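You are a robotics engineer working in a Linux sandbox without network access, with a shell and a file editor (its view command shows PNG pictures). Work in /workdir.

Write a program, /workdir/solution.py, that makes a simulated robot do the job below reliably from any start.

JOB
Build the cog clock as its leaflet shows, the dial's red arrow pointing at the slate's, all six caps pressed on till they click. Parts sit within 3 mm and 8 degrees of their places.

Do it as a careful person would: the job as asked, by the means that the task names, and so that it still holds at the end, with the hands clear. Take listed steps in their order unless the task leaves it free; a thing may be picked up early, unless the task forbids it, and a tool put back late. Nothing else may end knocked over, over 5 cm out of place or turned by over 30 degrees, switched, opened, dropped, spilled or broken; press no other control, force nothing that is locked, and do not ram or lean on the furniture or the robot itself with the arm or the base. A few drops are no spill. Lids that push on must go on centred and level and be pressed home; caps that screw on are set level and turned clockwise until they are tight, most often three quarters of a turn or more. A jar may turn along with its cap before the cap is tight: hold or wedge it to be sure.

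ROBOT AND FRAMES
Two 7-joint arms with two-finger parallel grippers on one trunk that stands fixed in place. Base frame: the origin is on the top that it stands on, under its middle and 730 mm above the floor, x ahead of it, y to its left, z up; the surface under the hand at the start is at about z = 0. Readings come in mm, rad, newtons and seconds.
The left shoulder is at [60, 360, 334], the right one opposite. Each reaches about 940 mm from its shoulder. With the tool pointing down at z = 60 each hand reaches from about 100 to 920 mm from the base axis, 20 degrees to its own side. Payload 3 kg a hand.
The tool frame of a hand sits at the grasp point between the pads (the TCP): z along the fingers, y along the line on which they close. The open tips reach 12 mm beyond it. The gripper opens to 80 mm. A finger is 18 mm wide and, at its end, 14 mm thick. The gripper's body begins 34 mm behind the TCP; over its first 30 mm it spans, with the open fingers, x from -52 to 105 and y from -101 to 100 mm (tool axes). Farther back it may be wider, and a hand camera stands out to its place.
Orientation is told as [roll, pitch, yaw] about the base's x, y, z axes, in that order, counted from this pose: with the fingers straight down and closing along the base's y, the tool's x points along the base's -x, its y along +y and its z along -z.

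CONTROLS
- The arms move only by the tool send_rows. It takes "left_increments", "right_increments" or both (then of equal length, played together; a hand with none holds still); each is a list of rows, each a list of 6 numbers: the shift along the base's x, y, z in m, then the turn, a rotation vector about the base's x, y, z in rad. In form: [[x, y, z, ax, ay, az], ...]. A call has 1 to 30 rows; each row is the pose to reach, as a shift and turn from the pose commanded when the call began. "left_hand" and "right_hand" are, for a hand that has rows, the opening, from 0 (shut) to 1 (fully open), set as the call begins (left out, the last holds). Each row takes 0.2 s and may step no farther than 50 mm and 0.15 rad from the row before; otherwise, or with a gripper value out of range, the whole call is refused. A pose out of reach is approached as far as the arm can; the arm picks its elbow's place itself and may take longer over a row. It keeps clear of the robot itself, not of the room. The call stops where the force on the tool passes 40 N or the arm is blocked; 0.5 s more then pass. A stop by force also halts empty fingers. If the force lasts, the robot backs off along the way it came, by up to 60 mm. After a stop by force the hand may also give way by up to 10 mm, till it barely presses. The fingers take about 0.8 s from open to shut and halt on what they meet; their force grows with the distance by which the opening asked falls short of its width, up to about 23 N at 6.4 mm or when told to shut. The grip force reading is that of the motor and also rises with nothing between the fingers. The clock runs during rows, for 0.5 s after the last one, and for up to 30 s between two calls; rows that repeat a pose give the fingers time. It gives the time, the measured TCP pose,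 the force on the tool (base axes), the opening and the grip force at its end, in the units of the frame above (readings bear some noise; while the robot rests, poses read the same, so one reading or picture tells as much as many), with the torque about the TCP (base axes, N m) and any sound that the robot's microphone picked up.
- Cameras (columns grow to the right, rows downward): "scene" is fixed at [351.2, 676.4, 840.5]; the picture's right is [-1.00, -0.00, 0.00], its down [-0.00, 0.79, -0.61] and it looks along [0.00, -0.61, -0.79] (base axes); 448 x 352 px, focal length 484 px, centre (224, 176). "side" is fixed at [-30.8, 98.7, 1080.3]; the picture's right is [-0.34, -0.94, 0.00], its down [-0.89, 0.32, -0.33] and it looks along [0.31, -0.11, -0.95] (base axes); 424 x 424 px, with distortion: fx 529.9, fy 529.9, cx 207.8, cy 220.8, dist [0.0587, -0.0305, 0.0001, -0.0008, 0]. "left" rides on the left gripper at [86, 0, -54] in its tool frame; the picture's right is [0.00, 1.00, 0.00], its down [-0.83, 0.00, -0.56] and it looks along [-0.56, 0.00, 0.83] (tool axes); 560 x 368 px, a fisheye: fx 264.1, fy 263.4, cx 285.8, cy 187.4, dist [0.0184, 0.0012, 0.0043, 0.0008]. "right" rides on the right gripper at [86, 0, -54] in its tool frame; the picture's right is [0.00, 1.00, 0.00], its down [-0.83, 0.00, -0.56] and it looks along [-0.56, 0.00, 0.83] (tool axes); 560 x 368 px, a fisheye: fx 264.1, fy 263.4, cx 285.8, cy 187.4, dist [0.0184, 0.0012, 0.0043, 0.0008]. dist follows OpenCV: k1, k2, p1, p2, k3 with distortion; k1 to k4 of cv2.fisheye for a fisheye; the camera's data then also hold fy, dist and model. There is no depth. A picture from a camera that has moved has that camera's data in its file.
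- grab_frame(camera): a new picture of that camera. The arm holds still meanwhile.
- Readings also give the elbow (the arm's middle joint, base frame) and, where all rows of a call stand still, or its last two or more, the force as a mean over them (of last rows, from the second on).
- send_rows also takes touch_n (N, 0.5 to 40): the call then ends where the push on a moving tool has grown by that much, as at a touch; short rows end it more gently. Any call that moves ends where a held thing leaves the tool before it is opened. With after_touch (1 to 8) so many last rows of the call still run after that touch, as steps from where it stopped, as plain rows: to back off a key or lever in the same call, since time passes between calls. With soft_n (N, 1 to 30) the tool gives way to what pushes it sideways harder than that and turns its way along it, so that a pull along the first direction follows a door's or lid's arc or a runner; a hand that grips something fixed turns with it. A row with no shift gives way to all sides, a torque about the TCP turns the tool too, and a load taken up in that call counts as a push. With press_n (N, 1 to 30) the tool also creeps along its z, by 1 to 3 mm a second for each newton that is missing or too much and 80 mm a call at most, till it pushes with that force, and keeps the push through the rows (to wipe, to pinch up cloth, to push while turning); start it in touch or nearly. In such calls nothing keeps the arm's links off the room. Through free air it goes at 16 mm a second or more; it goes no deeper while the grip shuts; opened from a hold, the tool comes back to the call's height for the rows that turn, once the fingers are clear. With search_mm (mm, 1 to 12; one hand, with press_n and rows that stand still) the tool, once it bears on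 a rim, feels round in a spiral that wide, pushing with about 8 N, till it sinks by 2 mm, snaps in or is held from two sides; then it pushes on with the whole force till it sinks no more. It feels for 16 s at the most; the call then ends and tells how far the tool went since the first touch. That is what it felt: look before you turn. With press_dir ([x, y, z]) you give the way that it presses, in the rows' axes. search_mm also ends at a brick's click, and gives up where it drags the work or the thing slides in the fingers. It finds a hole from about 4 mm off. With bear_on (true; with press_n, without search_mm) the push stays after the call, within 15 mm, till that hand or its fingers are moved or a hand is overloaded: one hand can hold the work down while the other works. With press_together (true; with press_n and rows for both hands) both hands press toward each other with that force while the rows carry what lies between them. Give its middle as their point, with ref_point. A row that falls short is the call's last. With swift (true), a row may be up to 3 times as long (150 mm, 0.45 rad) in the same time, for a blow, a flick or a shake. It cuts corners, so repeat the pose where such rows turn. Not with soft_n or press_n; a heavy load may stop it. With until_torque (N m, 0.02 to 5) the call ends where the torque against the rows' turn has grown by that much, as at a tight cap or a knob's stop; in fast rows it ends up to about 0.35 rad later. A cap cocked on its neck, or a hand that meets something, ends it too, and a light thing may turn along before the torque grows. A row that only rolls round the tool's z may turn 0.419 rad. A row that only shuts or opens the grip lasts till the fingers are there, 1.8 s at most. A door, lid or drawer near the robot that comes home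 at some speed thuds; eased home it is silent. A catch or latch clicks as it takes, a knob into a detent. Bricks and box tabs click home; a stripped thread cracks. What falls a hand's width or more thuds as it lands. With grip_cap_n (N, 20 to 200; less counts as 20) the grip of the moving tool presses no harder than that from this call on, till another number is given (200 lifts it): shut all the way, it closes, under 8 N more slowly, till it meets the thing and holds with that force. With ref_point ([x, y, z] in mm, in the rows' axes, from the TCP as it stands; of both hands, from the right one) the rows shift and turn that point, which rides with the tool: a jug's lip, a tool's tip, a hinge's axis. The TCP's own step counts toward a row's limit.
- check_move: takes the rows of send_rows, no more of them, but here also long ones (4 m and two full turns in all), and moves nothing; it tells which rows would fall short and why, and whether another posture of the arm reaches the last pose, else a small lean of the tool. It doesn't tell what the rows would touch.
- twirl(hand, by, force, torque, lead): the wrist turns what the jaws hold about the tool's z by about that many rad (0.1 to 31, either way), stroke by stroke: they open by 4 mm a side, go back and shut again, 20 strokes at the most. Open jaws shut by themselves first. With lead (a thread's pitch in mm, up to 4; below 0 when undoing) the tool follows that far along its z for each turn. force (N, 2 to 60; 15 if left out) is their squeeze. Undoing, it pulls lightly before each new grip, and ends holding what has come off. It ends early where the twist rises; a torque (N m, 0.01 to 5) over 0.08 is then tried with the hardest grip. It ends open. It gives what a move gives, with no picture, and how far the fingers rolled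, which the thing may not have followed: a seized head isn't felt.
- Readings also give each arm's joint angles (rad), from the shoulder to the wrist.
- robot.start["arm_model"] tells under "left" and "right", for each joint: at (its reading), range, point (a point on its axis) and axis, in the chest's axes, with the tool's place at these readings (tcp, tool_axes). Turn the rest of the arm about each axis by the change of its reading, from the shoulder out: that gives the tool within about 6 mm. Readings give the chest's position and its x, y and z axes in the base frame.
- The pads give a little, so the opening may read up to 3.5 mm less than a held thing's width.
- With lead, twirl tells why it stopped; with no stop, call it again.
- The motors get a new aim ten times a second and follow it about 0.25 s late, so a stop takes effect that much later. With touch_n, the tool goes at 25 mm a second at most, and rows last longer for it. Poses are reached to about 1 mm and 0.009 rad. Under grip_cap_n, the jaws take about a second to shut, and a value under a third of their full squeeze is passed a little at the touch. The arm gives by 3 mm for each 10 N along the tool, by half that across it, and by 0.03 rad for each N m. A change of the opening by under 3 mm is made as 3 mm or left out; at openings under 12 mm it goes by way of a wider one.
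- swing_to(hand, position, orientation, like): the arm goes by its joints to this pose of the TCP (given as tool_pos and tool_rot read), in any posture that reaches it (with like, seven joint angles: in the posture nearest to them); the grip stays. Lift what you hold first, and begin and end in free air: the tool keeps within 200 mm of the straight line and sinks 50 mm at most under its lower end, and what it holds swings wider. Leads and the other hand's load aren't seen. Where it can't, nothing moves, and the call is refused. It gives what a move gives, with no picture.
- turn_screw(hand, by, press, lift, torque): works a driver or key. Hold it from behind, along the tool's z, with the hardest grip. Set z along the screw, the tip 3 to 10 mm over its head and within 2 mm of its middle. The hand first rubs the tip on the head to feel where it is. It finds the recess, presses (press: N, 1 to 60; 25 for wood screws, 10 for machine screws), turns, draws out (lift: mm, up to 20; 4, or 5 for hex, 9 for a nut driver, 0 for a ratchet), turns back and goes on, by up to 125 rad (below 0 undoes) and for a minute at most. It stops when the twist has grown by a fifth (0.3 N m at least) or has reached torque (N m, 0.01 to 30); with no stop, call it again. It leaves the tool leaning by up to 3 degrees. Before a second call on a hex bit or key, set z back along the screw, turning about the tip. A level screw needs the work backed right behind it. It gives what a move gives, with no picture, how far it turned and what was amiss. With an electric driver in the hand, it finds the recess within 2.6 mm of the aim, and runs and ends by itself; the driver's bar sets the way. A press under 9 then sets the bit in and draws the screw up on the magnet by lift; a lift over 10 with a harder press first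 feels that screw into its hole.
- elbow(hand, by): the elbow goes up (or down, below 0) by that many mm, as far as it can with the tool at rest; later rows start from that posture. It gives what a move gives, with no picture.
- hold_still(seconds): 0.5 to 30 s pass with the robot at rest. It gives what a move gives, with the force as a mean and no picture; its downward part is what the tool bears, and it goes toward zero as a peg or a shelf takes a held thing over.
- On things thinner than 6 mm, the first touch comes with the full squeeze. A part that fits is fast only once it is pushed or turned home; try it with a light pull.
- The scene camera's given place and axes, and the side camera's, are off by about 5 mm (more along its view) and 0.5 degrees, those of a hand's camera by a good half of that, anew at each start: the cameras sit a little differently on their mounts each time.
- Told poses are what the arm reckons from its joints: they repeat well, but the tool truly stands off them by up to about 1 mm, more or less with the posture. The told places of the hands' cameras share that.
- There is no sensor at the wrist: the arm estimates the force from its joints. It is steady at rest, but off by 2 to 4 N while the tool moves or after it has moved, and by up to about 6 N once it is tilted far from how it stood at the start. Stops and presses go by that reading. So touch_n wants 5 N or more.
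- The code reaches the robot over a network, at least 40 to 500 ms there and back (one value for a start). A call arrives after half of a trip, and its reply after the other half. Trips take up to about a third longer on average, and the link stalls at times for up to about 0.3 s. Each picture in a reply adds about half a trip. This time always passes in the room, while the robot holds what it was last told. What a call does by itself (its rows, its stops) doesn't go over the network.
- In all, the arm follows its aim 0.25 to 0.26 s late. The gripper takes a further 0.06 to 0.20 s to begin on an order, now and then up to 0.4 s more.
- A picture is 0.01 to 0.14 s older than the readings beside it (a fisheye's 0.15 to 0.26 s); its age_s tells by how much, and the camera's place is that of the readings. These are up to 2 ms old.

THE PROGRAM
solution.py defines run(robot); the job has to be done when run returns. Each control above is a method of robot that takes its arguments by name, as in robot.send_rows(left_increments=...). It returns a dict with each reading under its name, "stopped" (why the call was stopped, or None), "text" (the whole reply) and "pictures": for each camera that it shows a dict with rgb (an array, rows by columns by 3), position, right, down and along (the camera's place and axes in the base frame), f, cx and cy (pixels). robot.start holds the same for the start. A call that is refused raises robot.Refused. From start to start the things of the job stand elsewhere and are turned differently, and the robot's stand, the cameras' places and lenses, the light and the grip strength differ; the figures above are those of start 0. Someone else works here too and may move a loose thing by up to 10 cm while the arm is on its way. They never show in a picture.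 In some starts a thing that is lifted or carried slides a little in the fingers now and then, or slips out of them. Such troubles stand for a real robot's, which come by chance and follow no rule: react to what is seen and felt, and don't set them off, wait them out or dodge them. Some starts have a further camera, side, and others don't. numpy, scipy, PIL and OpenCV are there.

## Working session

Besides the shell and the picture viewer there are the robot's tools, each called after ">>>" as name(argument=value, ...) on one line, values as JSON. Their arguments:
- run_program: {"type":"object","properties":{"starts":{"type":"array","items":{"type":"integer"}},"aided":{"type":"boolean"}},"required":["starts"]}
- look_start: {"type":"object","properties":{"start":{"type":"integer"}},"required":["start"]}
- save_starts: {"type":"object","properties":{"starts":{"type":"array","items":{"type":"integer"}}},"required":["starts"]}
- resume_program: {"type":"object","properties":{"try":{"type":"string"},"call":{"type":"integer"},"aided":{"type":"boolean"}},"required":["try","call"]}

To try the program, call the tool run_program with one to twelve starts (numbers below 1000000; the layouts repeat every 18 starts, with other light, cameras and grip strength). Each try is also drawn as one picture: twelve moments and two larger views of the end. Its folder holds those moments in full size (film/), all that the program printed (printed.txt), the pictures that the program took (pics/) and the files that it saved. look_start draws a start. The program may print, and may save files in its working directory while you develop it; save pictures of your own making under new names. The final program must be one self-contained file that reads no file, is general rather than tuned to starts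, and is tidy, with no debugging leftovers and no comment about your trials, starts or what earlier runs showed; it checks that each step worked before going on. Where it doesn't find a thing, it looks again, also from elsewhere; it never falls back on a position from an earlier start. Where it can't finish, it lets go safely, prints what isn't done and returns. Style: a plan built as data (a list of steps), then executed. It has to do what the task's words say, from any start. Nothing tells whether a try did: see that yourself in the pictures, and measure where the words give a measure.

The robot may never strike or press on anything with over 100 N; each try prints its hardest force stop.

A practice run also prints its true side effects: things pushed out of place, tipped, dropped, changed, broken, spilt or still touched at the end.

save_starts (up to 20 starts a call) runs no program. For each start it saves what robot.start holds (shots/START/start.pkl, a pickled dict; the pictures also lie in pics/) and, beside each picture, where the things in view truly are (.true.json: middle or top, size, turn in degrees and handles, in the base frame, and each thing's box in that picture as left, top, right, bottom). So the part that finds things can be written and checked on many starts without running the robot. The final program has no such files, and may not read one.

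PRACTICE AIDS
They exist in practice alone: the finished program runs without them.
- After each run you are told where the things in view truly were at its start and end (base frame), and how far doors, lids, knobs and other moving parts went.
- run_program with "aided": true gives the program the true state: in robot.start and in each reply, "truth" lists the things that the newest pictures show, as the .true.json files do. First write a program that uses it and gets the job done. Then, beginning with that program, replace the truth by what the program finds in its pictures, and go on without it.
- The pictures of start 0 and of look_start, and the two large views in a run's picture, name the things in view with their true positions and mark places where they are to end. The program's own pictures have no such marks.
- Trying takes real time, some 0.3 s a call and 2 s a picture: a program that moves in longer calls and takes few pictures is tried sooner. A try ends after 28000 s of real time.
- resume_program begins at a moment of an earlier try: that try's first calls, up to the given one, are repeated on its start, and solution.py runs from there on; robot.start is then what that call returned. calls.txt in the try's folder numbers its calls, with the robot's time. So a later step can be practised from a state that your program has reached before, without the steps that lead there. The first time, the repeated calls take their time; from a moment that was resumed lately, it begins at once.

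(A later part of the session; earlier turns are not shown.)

View /workdir/view/a.png

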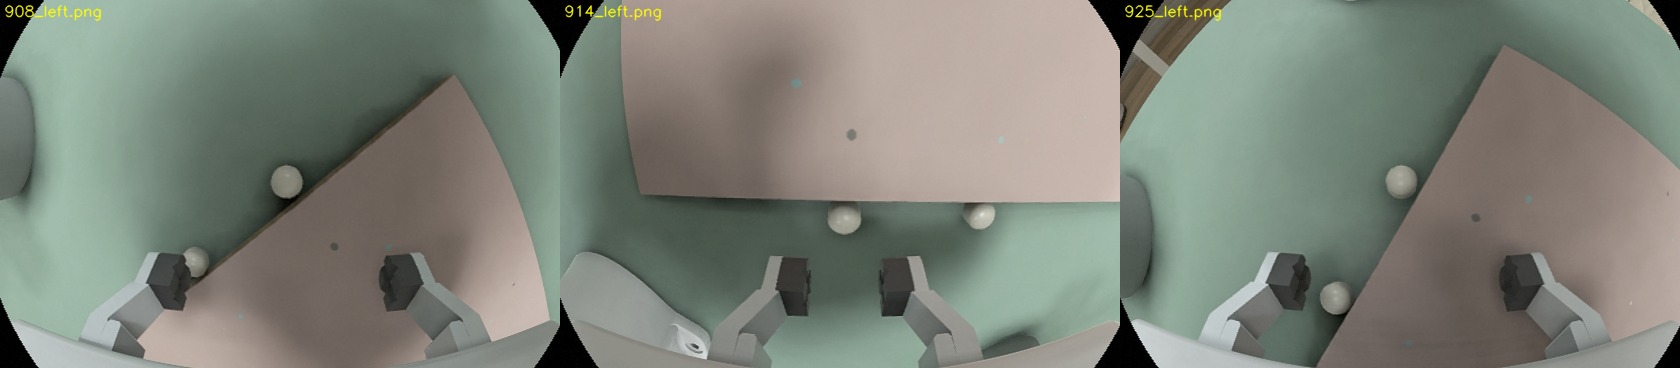

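```bash
cd /workdir && wc -l dev/src/*.py && ls runs | tail -12 && python dev/brief.py 067_start1503 2400 | cut -c1-220 | head -120
```

```text
   130 dev/src/10_geometry.py
    78 dev/src/20_shapes.py
   148 dev/src/25_catalogue.py
   294 dev/src/30_vision.py
   210 dev/src/40_linkage.py
   284 dev/src/50_scene.py
    87 dev/src/55_recognition.py
   213 dev/src/60_room.py
   131 dev/src/65_grasps.py
   148 dev/src/70_robot.py
   191 dev/src/75_handler.py
   302 dev/src/80_builder.py
    38 dev/src/90_plan.py
  2254 total
066_start1466
066_start1485
066_start1504
066_start1523
067_start1352
067_start1371
067_start1428
067_start1466
067_start1485
067_start1503
067_start1536
067_start1538
== 067_start1503
 examine 2409 p237 [165.6 -321.8 29.5] 14 -> None 2s
 take 2409 cap 96 None  0s
(6 checks) take 2428 cap 2664 None  17s
(3 checks) take 2434 cap 2532 None  6s
 push 2434 cap [154.2 -300.7 18.0] False 0s
 examine 2450 p239 [141.3 -279.6 32.0] 14 -> None 2s
 take 2450 cap 96 None  0s
(11 checks)  TROUBLE the fingers met something on their way to the cap
 examine 2509 p242 [154.2 -300.7 18.0] 10 -> (cap [154.2 -300.8 18.0] tilt 0) 2s
 take 2509 cap 96 None  0s
(4 checks) take 2524 cap 2640 None  16s
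(2 checks) take 2528 cap 2509 None  5s
 push 2528 cap [154.2 -300.8 18.0] False 0s
 examine 2544 p244 [141.7 -281.5 30.9] 14 -> (cap [155.2 -298.3 20.2] tilt 87) 2s
  pre-grasp p245 sh0.21 d[4.3 0.6]
  TROUBLE the cap does not show where it was
 stock 2635 2 slate [315.9 -3.4 24.0] -89.7
 examine 2653 p260 [152.0 -301.6 17.0] 10 -> (cap [154.1 -300.9 18.0] tilt 0) 2s
 take 2653 cap 96 None  0s
(5 checks)  TROUBLE the fingers met something on their way to the cap
 examine 2693 p263 [154.1 -300.9 18.0] 10 -> (cap [154.1 -300.9 18.0] tilt 0) 1s
 take 2693 cap 96 None  0s
(1 checks)  TROUBLE the fingers met something on their way to the cap
 examine 2723 p266 [154.1 -300.9 18.0] 10 -> (cap [154.0 -300.8 18.0] tilt 0) 1s
 take 2723 cap 96 None  0s
 take 2723 cap 2088 None  15s
 take 2723 cap 1983 None  5s
 push 2723 cap [154.0 -300.8 18.0] False 0s
 examine 2734 p268 [164.7 -322.3 28.9] 14 -> None 1s
 take 2734 cap 96 None  0s
(8 checks) take 2757 cap 2688 None  16s
(3 checks) take 2763 cap 2535 None  6s
 push 2763 cap [154.0 -300.8 18.0] False 0s
 examine 2779 p270 [140.0 -278.9 33.5] 14 -> None 2s
 take 2779 cap 96 None  0s
(5 checks)  TROUBLE the fingers met something on their way to the cap
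 examine 2826 p273 [154.0 -300.8 18.0] 10 -> (cap [154.0 -300.6 18.0] tilt 0) 2s
 take 2826 cap 96 None  0s
(4 checks) take 2841 cap 2592 None  16s
(1 checks) take 2843 cap 2463 None  5s
 push 2843 cap [154.0 -300.6 18.0] False 0s
 examine 2859 p275 [142.3 -281.3 33.1] 14 -> (cap [155.4 -298.1 21.0] tilt 79) 2s
  pre-grasp p276 sh0.18 d[-3.4 -0.5]
(1 checks)  TROUBLE the fingers met something on their way to the cap
FAILED the cap could not be put on the centre pin
END 2884 p276 t 4150 cpu 813
```

```bash
cd /workdir && cat dev/src/75_handler.py
```

```text
# ---------------------------------------------------------------- finding, taking and putting down


class Handler(Robot):
    """Finds loose parts, takes them up and puts them down elsewhere."""

    def __init__(self, robot):
        super().__init__(robot)
        self.pushed_from, self.put_at, self.mishaps = [], [], {}

    def recurs(self, mishap, place):
        """Notes a mishap. Tells whether the last one of its sort happened at the same place."""
        last, self.mishaps[mishap] = self.mishaps.get(mishap, np.inf), place
        return np.linalg.norm(last - place) < 5

    def take_stock(self):
        views = self.survey() + (self.corner_looks() if self.scene else [])
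        self.scene = scene = self.scene or Scene(views)
        if not scene.find_slate(views) and not scene.slate:
            self.scene = None
            raise Trouble("the slate is not in sight")
        scene.stale = False
        on_slate = [thing for thing in scene.loose if rectangle_distance(scene.slate, SLATE_HALF, thing.middle) < 0]
        scene.loose = on_slate + scene.spots(views, Grid(scene.board, scene.table_low, scene.table_high, 2.0))

    def examine(self, spot, kinds):
        """Looks at a spot from two sides, and notes the part that is there or that none is."""
        first = self.look_at(spot.middle, CLOSE_BY)
        part = recognise(self.scene, kinds, spot, first + self.look_at(spot.middle, CLOSE_BY, first)) if first else None
        self.scene.loose.remove(spot)
        if part:
            apart = [level_distance(part.hull, thing.middle).min() > 4 for thing in self.scene.loose]
            self.scene.loose = [*compress(self.scene.loose, apart), part]
        return part

    def find(self, kind):
        """A part of this kind: among what is known, after a new survey, at every other spot, or on the slate."""
        for round_ in range(4):
            if not self.scene or self.scene.stale or round_ in (1, 2):
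                self.take_stock()
            for x, y in product((-84, -28, 28, 84), (-56, 0, 56)) if round_ == 3 else ():
                self.scene.expect(Part(kind, self.scene.slate @ Pose([x, y, 0])), spread=34)
            near = self.busy.aim.pos if self.busy else self.scene.slate.pos
            likeliest = sorted(self.scene.loose, key=lambda thing: np.linalg.norm(thing.middle - near) - 1000 * thing.weight)
            for thing in sorted(likeliest, key=lambda thing: isinstance(thing, Spot)):
                if thing in self.scene.loose and (kind in thing.kinds or round_ == 2):
                    part = thing if isinstance(thing, Part) else self.examine(thing, list(dict.fromkeys([kind, *thing.kinds])))
                    if part and part.kind is kind:
                        return part
        raise Stuck(f"no {kind.name} is to be found")

    def grasps_to_shift(self, part, grips):
        """Options of taking the part by these grips so that it can be put down elsewhere.

        Where the hand can't get over a small part, the fingers open wide, and one of them sweeps it to the middle.
        A part that lies askew to that sweep tends to roll out of the fingers.
        """
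        def plan(poses, _arm):
            for pose in poses:
                opening = opening_for(part, pose)
                if (room.clear_way(way_in(pose), opening, 1) and solids_gap(ROBOT_BLOCKERS, pose @ hand_points(opening)).min() > 2
                        and all(rest.gap([pose], narrower) > 1 for narrower in range(OPENING, opening, 13))):
                    return way_in(pose)
            return None

        room, rest = Room(self.scene, part), Room(self.scene, ignored=part)
        hemmed_in = part.kind in SMALL and solids_gap(ROBOT_BLOCKERS, part.middle) < 120
        for choices in filter(None, grips(room, part, 5 if hemmed_in else 15)):
            for offset in OFFSETS if hemmed_in else [0]:
                ranked = sorted(choices, key=lambda choice: choice[0] + bool(offset) * choice[1].pos[2])[:10]
                sweep = offset * ranked[0][1].rot[:, 1]
                poses = [pose.shifted(sweep) for _, pose in ranked if not (offset and topples(pose, part))]
                if poses and rest.can_slide(part, sweep):
                    drift = abs(sweep @ part.pose.axis) * np.linalg.norm(np.cross(unit(sweep), part.pose.axis))
                    yield ranked[0][0] + 5 * abs(offset) ** 0.5 + 10 * drift, poses[0], partial(plan, poses)

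    def take(self, part, options):
        """Takes the part up by the best of the options. Returns the arm that holds it, or None if none will do."""
        arm, way = self.go_to_best(list(options), self.arms)
        if not arm:
            return None
        kind, scene, opening = part.kind, self.scene, opening_for(part, way[-1])
        arm.grip(opening)
        looks = kind.tinged if scene.pins_near(part.middle, kind.hub) else kind
        fit = part_fit(looks, part.pose, [arm.look()], freedom([3 * X, 3 * Y, Z], [2 * Z]), scene.blockers(), play=0)
        fit.seek(4).refine(3, 2, 2).judge()
        self.debug_take(arm, part, fit)
        scene.loose.remove(part)
        scene.loose.append(spot := Spot([kind], part.middle, part.hull, 2.0))
        if fit.share > 0.25:
            part = Part(kind, fit.pose)
        elif not self.recurs("unseen", part.middle):
            raise Trouble(f"the {kind.name} does not show where it was")
        amended = [pose.shifted((part.middle - spot.middle) * (X + Y)) for pose in way]
        way = amended if arm.reaches(amended) else way
        arm.move(way[:1])
        if not any(arm.move(way[-1:], stride=4, touch_n=8) or arm.pose.near(way[-1], 1.5, 3) for _ in range(2)):
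            if self.recurs("blocked", part.middle):
                scene.suspect(arm.pose @ np.array([[0, side * (opening / 2 + 7), 12] for side in (-1, 1)]))
            arm.move(way[:1])
            raise Trouble(f"the fingers met something on their way to the {kind.name}")
        arm.grip(0)
        held = part.carried(arm.pose.inv)
        across = arm.opening > 35 if part.overturned else abs(arm.opening - 2 * kind.hub + 1) < 2
        if not across and (arm.opening < SHUT or abs(held.pose.axis[1]) < 0.1 or kind in DISCS):
            arm.grip(opening)
            arm.move(way[:1])
            raise Trouble(f"the fingers did not close squarely on the {kind.name}")
        scene.loose = [thing for thing in scene.loose if thing is not spot and thing.weight > 0]
        squared = swing(held.pose.axis, held.pose.axis * (X + Z if across else Y))
        arm.load = Part(kind, held.pose.turned(squared, held.middle).shifted(-held.middle * Y))
        rises = [top[2] + 10 - part.pose.pos[2] for top in scene.pins_near(part.middle, kind.reach)]
        arm.lift(arm.aim.pos[2] + max([25, *rises]))
        return arm

    def free_places(self, kind, near):
        """Points on level ground with room for a part and for the fingers, as (cost, point). Those used lately cost more."""
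        scene, room = self.scene, self.room()
        points = Grid(scene.board, scene.table_low, scene.table_high, 20.0).points.reshape(-1, 3)
        points[:, 2] = scene.ground(points)
        around = points[:, None] + np.c_[circle(kind.reach + 30, 12), np.zeros(12)]
        points = points[np.all(scene.open_ground(around) & (scene.ground(around) == around[..., 2]), axis=1)]
        space = np.array([level_distance(room.points, point).min() for point in points]) - kind.reach
        awkward = np.max([280 - points[:, 0], points[:, 0] - 500, 260 - solids_gap(PEDESTALS, points), 0 * space], axis=0)
        walled, used = 200 - solids_gap(room.solids, points), sum(level_distance(points, at) < 80 for at in self.put_at[-3:])
        costs = (0.02 * np.linalg.norm(points - near, axis=1) + 0.5 * np.maximum(60 - space, 0) + 0.2 * awkward
                 + 0.04 * np.maximum(walled, 0) + 6 * used)
        return [(costs[i], points[i]) for i in np.argsort(costs)[:40] if space[i] > 15]

    def put_aside(self, arm):
        """Puts the load down at a free place, upright if it can be."""
        def plan(end, _arm):
            return room.clear_way([end.shifted(25 * Z), end], opening, 1) if room.arm_gap(arm, end) > 8 else None

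        room, load, opening = self.room(), arm.load, round(min(arm.opening + 20, 80))
        places = self.free_places(load.kind, arm.aim.pos)
        for _, tool in set_downs(load)[:2]:
            ends = [(cost, Pose(point, turn(Z, yaw)) @ tool) for (cost, point), yaw in product(places, range(0, 360, 30))]
            if way := self.go_to_best([(cost, end, partial(plan, end)) for cost, end in ends], [arm])[1]:
                break
        else:
            raise Trouble(f"there is no place to put the {load.kind.name} down")
        arm.sink(way[-1].pos[2] - 0.5, 7, 2.5)
        part = load.carried(arm.pose)
        self.put_at.append(part.middle)
        self.scene.expect(part, spread=12 if part.pose.tilt < 45 else 30)
        arm.let_go(opening)
        arm.move([way_in(arm.aim.shifted(10 * Z), max(35, load.kind.reach + 15))[0]], stride=12)

    def shift(self, part):
        """Puts the part at a free place. Tells whether a hand could get at it."""
        for grips in [rim_holds] if part.overturned else [steady_holds] if part.kind in DISCS else [steady_holds, pinches]:
            if arm := self.take(part, self.grasps_to_shift(part, grips)):
                self.put_aside(arm)
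                return True
        return False

    def push(self, part):
        """Pushes a small part out of a tight place, by a stroke not yet tried. Tells whether a hand could get behind it."""
        def plan(start, end, _arm):
            clear = room.clear_way(way_in(start), 0, 0.5) and rest.clear_way(in_steps(start, [end], 10, 90), 0, 0.5)
            return clear and [way_in(start)[0], start, end]

        room, rest = Room(self.scene, part), Room(self.scene, ignored=part)
        options = [(cost, start, partial(plan, start, end)) for cost, start, end in strokes(rest, part)
                   if not any(start.near(earlier, 6, 20) for earlier in self.pushed_from)]
        arm, way = self.go_to_best(options, self.arms, widest=0)
        if arm:
            above, start, end = way
            self.pushed_from.append(start)
            if arm.move([start], stride=4, touch_n=8) or arm.pose.near(start, 1.5, 3):
                arm.move([end], stride=4, touch_n=12)
            self.scene.loose.remove(part)
            self.scene.expect(part.carried(Pose((arm.pose.pos - start.pos) * (X + Y))), spread=25)
            arm.move([arm.aim.shifted(above.pos - start.pos)], stride=12)
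        return bool(arm)

    def clear_away(self, thing):
        """Puts a part, or what lies at a spot, at a free place. Tells whether it is out of the way."""
        part = thing if isinstance(thing, Part) else self.examine(thing, thing.kinds)
        return not part or self.shift(part)

    def make_room(self, part):
        """Clears away the nearest neighbour of the part that a hand can get at."""
        def distance(thing):
            return np.linalg.norm(thing.hull - part.middle, axis=1).min()

        for thing in sorted(self.scene.loose, key=distance):
            if thing is not part and thing in self.scene.loose and distance(thing) < 140 and self.clear_away(thing):
                return
        raise Stuck(f"no hand can get at the {part.kind.name}")
```

```bash
cd /workdir && cat dev/src/80_builder.py dev/src/90_plan.py
```

```text
# ---------------------------------------------------------------- building

HOVER = 8.0

# Shifts along the tool's x and y for finding a pin. From one picture its distance is less sure than its direction.
NUDGES = [(0, 0), (-1, 0), (1, 0), (0, 0), (0, 1), (0, -1), (-2, 0), (2, 0), (-3, 0), (3, 0)]


@dataclass(frozen=True)
class Step:
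    """A part, the pin that it goes on, and its turn from the slate's arrow, anticlockwise in degrees."""
    part: str
    pin: str
    yaw: float = 0.0

    @property
    def kind(self):
        return KINDS[self.part]


@dataclass(frozen=True, order=True)
class Finding:
    """Whether a view shows a part on its pin clearly, how much of it, and by how many mm too high and degrees turned it sits."""
    clear: bool
    share: float
    high: float
    turned: float

    @property
    def amiss(self):
        return self.high > 2 or abs(self.turned) > 5

    def corrected(self, pose):
        return pose.turned(turn(Z, self.turned)).shifted(max(self.high, 0) * Z)


class Builder(Handler):
    """Puts parts on their pins."""

    def undone(self, plan):
        return [step for step in plan if not (self.scene and step.kind in [part.kind for part in self.scene.stack(step.pin)])]

    def place_of(self, step):
        """The step's part at its place, in the slate's frame."""
        below = sum(part.kind.height for part in self.scene.stack(step.pin))
        return Part(step.kind, Pose([*PINS[step.pin][:2], below], turn(Z, step.yaw)))

    def depth_of(self, step):
        """How far the step's part goes down its pin."""
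        return PINS[step.pin][2] - self.place_of(step).pose.pos[2]

    def seatings(self, step, load):
        """The tool's ways down the pin with this load, one for each turn at which the part looks the same."""
        place = self.scene.slate @ self.place_of(step).pose
        ends = [place @ Pose(rot=turn(Z, yaw)) @ load.pose.inv for yaw in np.arange(0, 360, step.kind.period or 15)]
        return [[end.shifted(Z * (self.depth_of(step) + HOVER)), end] for end in ends]

    def can_seat(self, arm, room, step, load):
        ways = self.seatings(step, load)
        costs = strain(arm, room, [way[-1] for way in ways])
        return any(cost < 25 and room.clear_way(way, OPENING, 1.5) for cost, way in zip(costs, ways))

    def grasps_to_seat(self, part, step):
        """Options of taking the part so that it can go straight onto its pin."""
        def plan(choices, arm):
            ways = (room.clear_way(way_in(pose), OPENING, 1) for _, pose in choices)
            return next((way for way in ways if way and self.can_seat(arm, room, step, part.carried(way[-1].inv))), None)

        room = Room(self.scene, part)
        if part.pose.tilt < (30 if part.kind in DISCS else 6):
            for spin, pitch, _ in approaches(part, (0, 12, -12, 25), aligned=True):
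                if choices := sorted(holds(room, part, spin, pitch, sideways=False), key=lambda choice: choice[0]):
                    yield choices[0][0] + 0.6 * abs(pitch), choices[0][1], partial(plan, choices)

    def check_load(self, arm, view, knocked):
        """Sees how the load sits in the fingers: as it was gripped, or slid, or tipped."""
        kind, tool = arm.load.kind, view.tool
        pose, (x, y, z) = tool @ arm.load.pose, tool.rot.T
        spin = [3 * pose.axis] if kind.period else []
        firm = part_fit(kind, pose, [view], freedom([2 * x, 0.5 * y, 0.4 * z], [0.5 * y, *spin]), play=0)
        firm.refine(5, 4, 3, 2, 2).judge()
        most = (42 if firm.share < 0.5 else 0) if knocked else (14 if firm.share < 0.28 else 0)
        tips = range(-most, most + 1, 14)
        guesses = [pose.turned(turn(y, degrees), tool.pos + 8 * z).shifted(-sunk * Z) for degrees in tips for sunk in (0, 3)]
        ways = freedom([3 * x, 0.5 * y, 3 * z], [(10 if most else 0.5) * y, *spin])
        slid = best_fit([part_fit(kind, guess, [view], ways, play=0, doubt=0.06) for guess in guesses], 6, 5, 4, 3, 2, 2)
        fit = slid if slid.net > firm.net + 12 else firm
        self.debug_load(arm, view, firm, slid, fit)
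        if fit.share > 0.2:
            arm.load = Part(kind, tool.inv @ fit.pose)

    def check_slate(self, view, part):
        """The slate's pose as this view has it, with the part in front. Its place on the board is brought up to date."""
        scene = self.scene
        blockers = [(solid, other.pose) for other in [*scene.built, part] for solid in other.kind.shape.solids]
        guesses = [Fit(SLATE, scene.slate.turned(turn(Z, yaw)), [view], FLAT, blockers).seek(8) for yaw in (-2, 0, 2)]
        ways = freedom([3 * X, 3 * Y, Z], [0.4 * X, 0.4 * Y, Z])
        fit = Fit(SLATE, best_fit(guesses, 6, 4, 3).pose, [view], ways, blockers).refine(4, 3, 2, 2).judge()
        self.debug_slate(view, fit)
        if fit.share < 0.3:
            scene.stale = True
            raise Trouble("the slate is no longer where it was")
        scene.slate = Pose([*fit.pose.pos[:2], SLATE_TOP], turn(Z, fit.pose.yaw))
        return fit.pose

    def take_aim(self, arm, step, knocked):
        """Lines the load up over its pin by eye. Returns the tool's pose at the foot of the pin."""
        for _ in range(3):
            view = arm.look()
            self.check_load(arm, view, knocked)
            sight = self.check_slate(view, arm.load.carried(view.tool)) @ PINS[step.pin] - view.pose.pos
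            top = self.scene.slate @ PINS[step.pin]
            error = view.pose.pos + sight * (top - view.pose.pos)[2] / sight[2] - top
            nearest = min(self.seatings(step, arm.load), key=lambda way: arm.aim.gap(way[0])[1])
            above, end = (pose.shifted(error) for pose in nearest)
            if self.room().gap([end], OPENING) < -0.5:
                raise Trouble(f"the {step.part} has slid too far in the fingers")
            if arm.aim.near(above, 5, 4):
                break
            arm.follow([above])
        return end

    def seat(self, arm, step):
        """Threads the load onto its pin, lowers it and lets go. Returns how far above its place it was let go."""
        room = self.room()
        options = [(cost, way[-1], partial(room.clear_way, way, OPENING, margin))
                   for margin, cost in ((1.5, 0), (0, 30)) for way in self.seatings(step, arm.load)]
        if not self.go_to_best(options, [arm])[0]:
            raise Trouble(f"the {step.part} can't be brought to its pin as it is held")
        for misses, nudge in enumerate(NUDGES):
            end = self.take_aim(arm, step, knocked=misses > 0)
            brink = end.pos[2] + self.depth_of(step)
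            arm.settle(Pose([*(end @ [*nudge, 0])[:2], brink + 3], end.rot))
            self.debug_brink(arm, end, nudge)
            entered = any(depth - arm.sink(brink - depth, 10, 0.6) > 3.3 for depth in (4.5, 6.5))
            self.debug_entry(arm, end, brink, entered)
            if entered:
                break
            arm.load = arm.load.carried(Pose(max(0, arm.pose.pos[2] - brink) * -Z @ arm.pose.rot))
            arm.lift(max(brink, arm.pose.pos[2]) + HOVER)
        else:
            raise Trouble(f"the {step.part} does not go onto its pin")
        for _ in range(2):
            if arm.pose.pos[2] > end.pos[2] + 5:
                arm.sink(end.pos[2] + 3, 12, 3)
        short = arm.sink(end.pos[2] - 1, 8, 0.6) - 1
        if CLICK not in arm.sounds:
            self.debug_bottom(arm, short)
            self.check_load(arm, arm.look(), knocked=True)
        if short > max(4.5, self.depth_of(step) - 14) or arm.load.carried(arm.pose).pose.tilt > 15:
            arm.lift(brink + 2 * step.kind.reach + HOVER)
            raise Trouble(f"the {step.part} has jammed or tipped on its pin")
        arm.let_go(OPENING)
        arm.lift(brink + HOVER + 10)
        return short

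    def press_home(self, cap):
        """Presses on a cap with the shut fingers, harder each time, till it clicks. Under a leaning hand a cap binds."""
        room, options = Room(self.scene, cap), []
        for yaw, (cost, pitch) in product(range(0, 360, 15), [(0, 0), (150, 5), (200, 10)]):
            pose = looking(cap.pose @ (cap.kind.height * Z), tool_rot(yaw, pitch), (0, 0, 12))
            options.append((cost, pose, partial(room.clear_way, [pose.shifted(25 * Z), pose.shifted(4 * Z)], OPENING, 1)))
        arm, way = self.go_to_best(options, self.arms)
        if arm:
            arm.grip(0)
            arm.follow(way, stride=5)
            for force in range(10, 39, 4):
                if CLICK not in arm.sounds:
                    arm.bear_down(force)
            arm.lift(way[0].pos[2] + 8)
            arm.grip(OPENING)

    def inspect(self, place, newest, view, raised):
        """What the view shows of the part at a place, with the newest part put on."""
        scene, kind = self.scene, place.kind
        seen = self.check_slate(view, newest.carried(scene.slate)) @ place.pose
        blockers = scene.blockers([other for other in [*scene.seated, newest] if other is not place])
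        guesses = [[seen.turned(turn(Z, yaw)).shifted(height * Z) for height in np.arange(0, max(raised, 0) + 2, 4)]
                   for yaw in np.arange(0, kind.period or 1, 12)]
        straight, *turned = ([pin_fit(kind, pose, [view], blockers, play=0) for pose in row] for row in guesses)
        fit = best_fit(straight, 6, 4, 3, 2, 2)
        for guess in best((guess.judge(2.5) for guess in chain(*turned)), 3):
            if guess.refine(6, 4, 3, 2, 2).judge().net > fit.net + 15:
                fit = guess
        self.debug_confirm(kind, view, seen, fit)
        turn_shows = not kind.period or fit.firmness[-1] > 15
        turned = turn_shows * wrap(fit.pose.yaw - seen.yaw, kind.period or 360)
        return Finding(turn_shows and fit.share > 0.35, fit.share, (fit.pose.pos - seen.pos)[2], turned)

    def appraise(self, place, newest, view, raised=0.0):
        """Inspects the part at a place, in case of doubt also from another side."""
        finding = self.inspect(place, newest, view, raised)
        if finding.amiss or not finding.clear:
            for other in self.look_at(self.scene.slate @ place.middle, CLOSE_BY, [view]):
                finding = max(finding, self.inspect(place, newest, other, raised))
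        return finding

    def still_true(self, stack, newest, view):
        """Whether each dial and hand of a stack still points as it should. From one that doesn't up, all count as loose again."""
        scene = self.scene
        for i, place in enumerate(stack):
            if place.kind.period == 360 and (finding := self.appraise(place, newest, view)).amiss:
                print(f"The {place.kind.name} no longer sits right, and has to go on anew."); log("  UNSEAT", place.kind.name)
                scene.seated = [other for other in scene.seated if other not in stack[i:]]
                scene.loose += [Part(other.kind, finding.corrected(scene.slate @ other.pose)) for other in stack[i:]]
                return False
        return True

    def confirm(self, arm, step, raised):
        """Counts the part as seated, once it is seen that it and those under it sit right, and that a cap has clicked."""
        scene, place, is_cap = self.scene, self.place_of(step), step.kind.family == "cap"
        scene.loose.append(part := place.carried(scene.slate))
        if not (is_cap and CLICK in arm.sounds):
            view = arm.look()
            finding = self.appraise(place, place, view, raised)
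            if finding.share < (0.24 if raised < 5 or is_cap else 0.35):
                scene.loose.remove(part)
                scene.expect(part, spread=35)
                raise Trouble(f"the {step.part} is not on its pin")
            part.pose = finding.corrected(scene.slate @ place.pose)
            if not self.still_true(scene.stack(step.pin), place, view):
                return
            if finding.amiss and not is_cap:
                raise Trouble(f"the {step.part} does not sit right")
        for _ in range(2):
            if is_cap and not self.clicked():
                self.press_home(part)
        if is_cap and not self.clicked():
            raise Stuck(f"the cap on the {step.pin} pin does not click")
        scene.loose.remove(part)
        scene.seated.append(place)

    def clicked(self):
        return any(CLICK in arm.sounds for arm in self.arms)

    def clear_hand(self):
        """Lifts the busy hand, and puts down what it holds."""
        if arm := self.busy:
            arm.lift(arm.aim.pos[2] + 20)
            if arm.load:
                self.put_aside(arm)

    def rider(self, pin, part):
        """The topmost thing, other than the part, that lies loose on a pin; None if there is none."""
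        top = self.scene.slate @ PINS[pin]
        riders = [thing for thing in self.scene.loose if thing is not part and level_distance(thing.middle, top) < 6]
        return max(riders, key=lambda thing: thing.middle[2], default=None)

    def attempt(self, step):
        """Puts the step's part on, or first frees its pin or puts it where it can be taken. Tells whether it went on."""
        part = self.find(step.kind)
        if rider := self.rider(step.pin, part):
            if not self.clear_away(rider):
                raise Stuck(f"the {step.pin} pin can't be freed")
            return False
        if part.overturned and 2 * part.kind.reach > 80:
            raise Stuck(f"the {step.part} lies on its face, and is too wide for the fingers")
        if arm := self.take(part, self.grasps_to_seat(part, step)):
            for other in self.arms:
                other.sounds = ""
            self.confirm(arm, step, self.seat(arm, step))
            return True
        if not (self.shift(part) or step.kind in SMALL and self.push(part)):
            self.make_room(part)
        return False

    def carry_out(self, step):
        """Tries till the part is on. When troubles mount, the table is surveyed anew, as things may have been moved."""
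        troubled, troubles = False, 0
        for _ in range(20):
            try:
                if troubled:
                    self.clear_hand()
                troubled = False
                if self.attempt(step):
                    return
            except Trouble as trouble:
                print(f"{step.part}: {trouble}"); log("  TROUBLE", trouble)
                troubled, troubles = True, troubles + 1
                if self.scene and troubles % 4 == 0:
                    self.scene.stale = True
                if isinstance(trouble, Slip):
                    self.scene.expect(trouble.part, spread=40)
        raise Stuck(f"the {step.part} could not be put on the {step.pin} pin")

    def lay_down(self):
        """Lowers a load that found no free place till it rests on what is below, and lets go of it."""
        if (arm := self.busy) and arm.load:
            height = arm.aim.pos[2]
            arm.sink(0, 7, 2.5)
            arm.let_go(OPENING)
            arm.lift(height)

    def retire(self):
        """Leaves the hands empty and clear of the work."""
        for action in (self.clear_hand, self.lay_down, self.park):
            try:
                action()
            except Trouble as trouble:
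                print(f"While leaving: {trouble}.")


# ---------------------------------------------------------------- the leaflet's steps

PLAN = [
    Step("big steel wheel", "lower right"),
    Step("big brass wheel", "upper left"),
    Step("tall spacer", "centre"),
    Step("middle spacer", "upper right"),
    Step("short spacer", "left"),
    Step("short spacer", "right"),
    Step("teal wheel", "right"),
    Step("copper wheel", "left"),
    Step("small brass wheel", "upper right"),
    Step("cap", "lower right"),
    Step("cap", "upper left"),
    Step("cap", "left"),
    Step("cap", "right"),
    Step("cap", "upper right"),
    Step("dial", "centre"),
    Step("hour hand", "centre", 57.5),
    Step("minute hand", "centre", -60),
    Step("cap", "centre"),
]


def run(robot):
    builder = Builder(robot)
    try:
        builder.draw_back()
        for _ in range(2 * len(PLAN)):
            if undone := builder.undone(PLAN):
                builder.carry_out(undone[0])
    except (Stuck, Trouble) as reason:
        print(f"Stopping: {reason}.")
    builder.retire()
    for step in (undone := builder.undone(PLAN)):
        print(f"Not done: the {step.part} on the {step.pin} pin.")
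    if not undone:
        print("The clock is built.")
```

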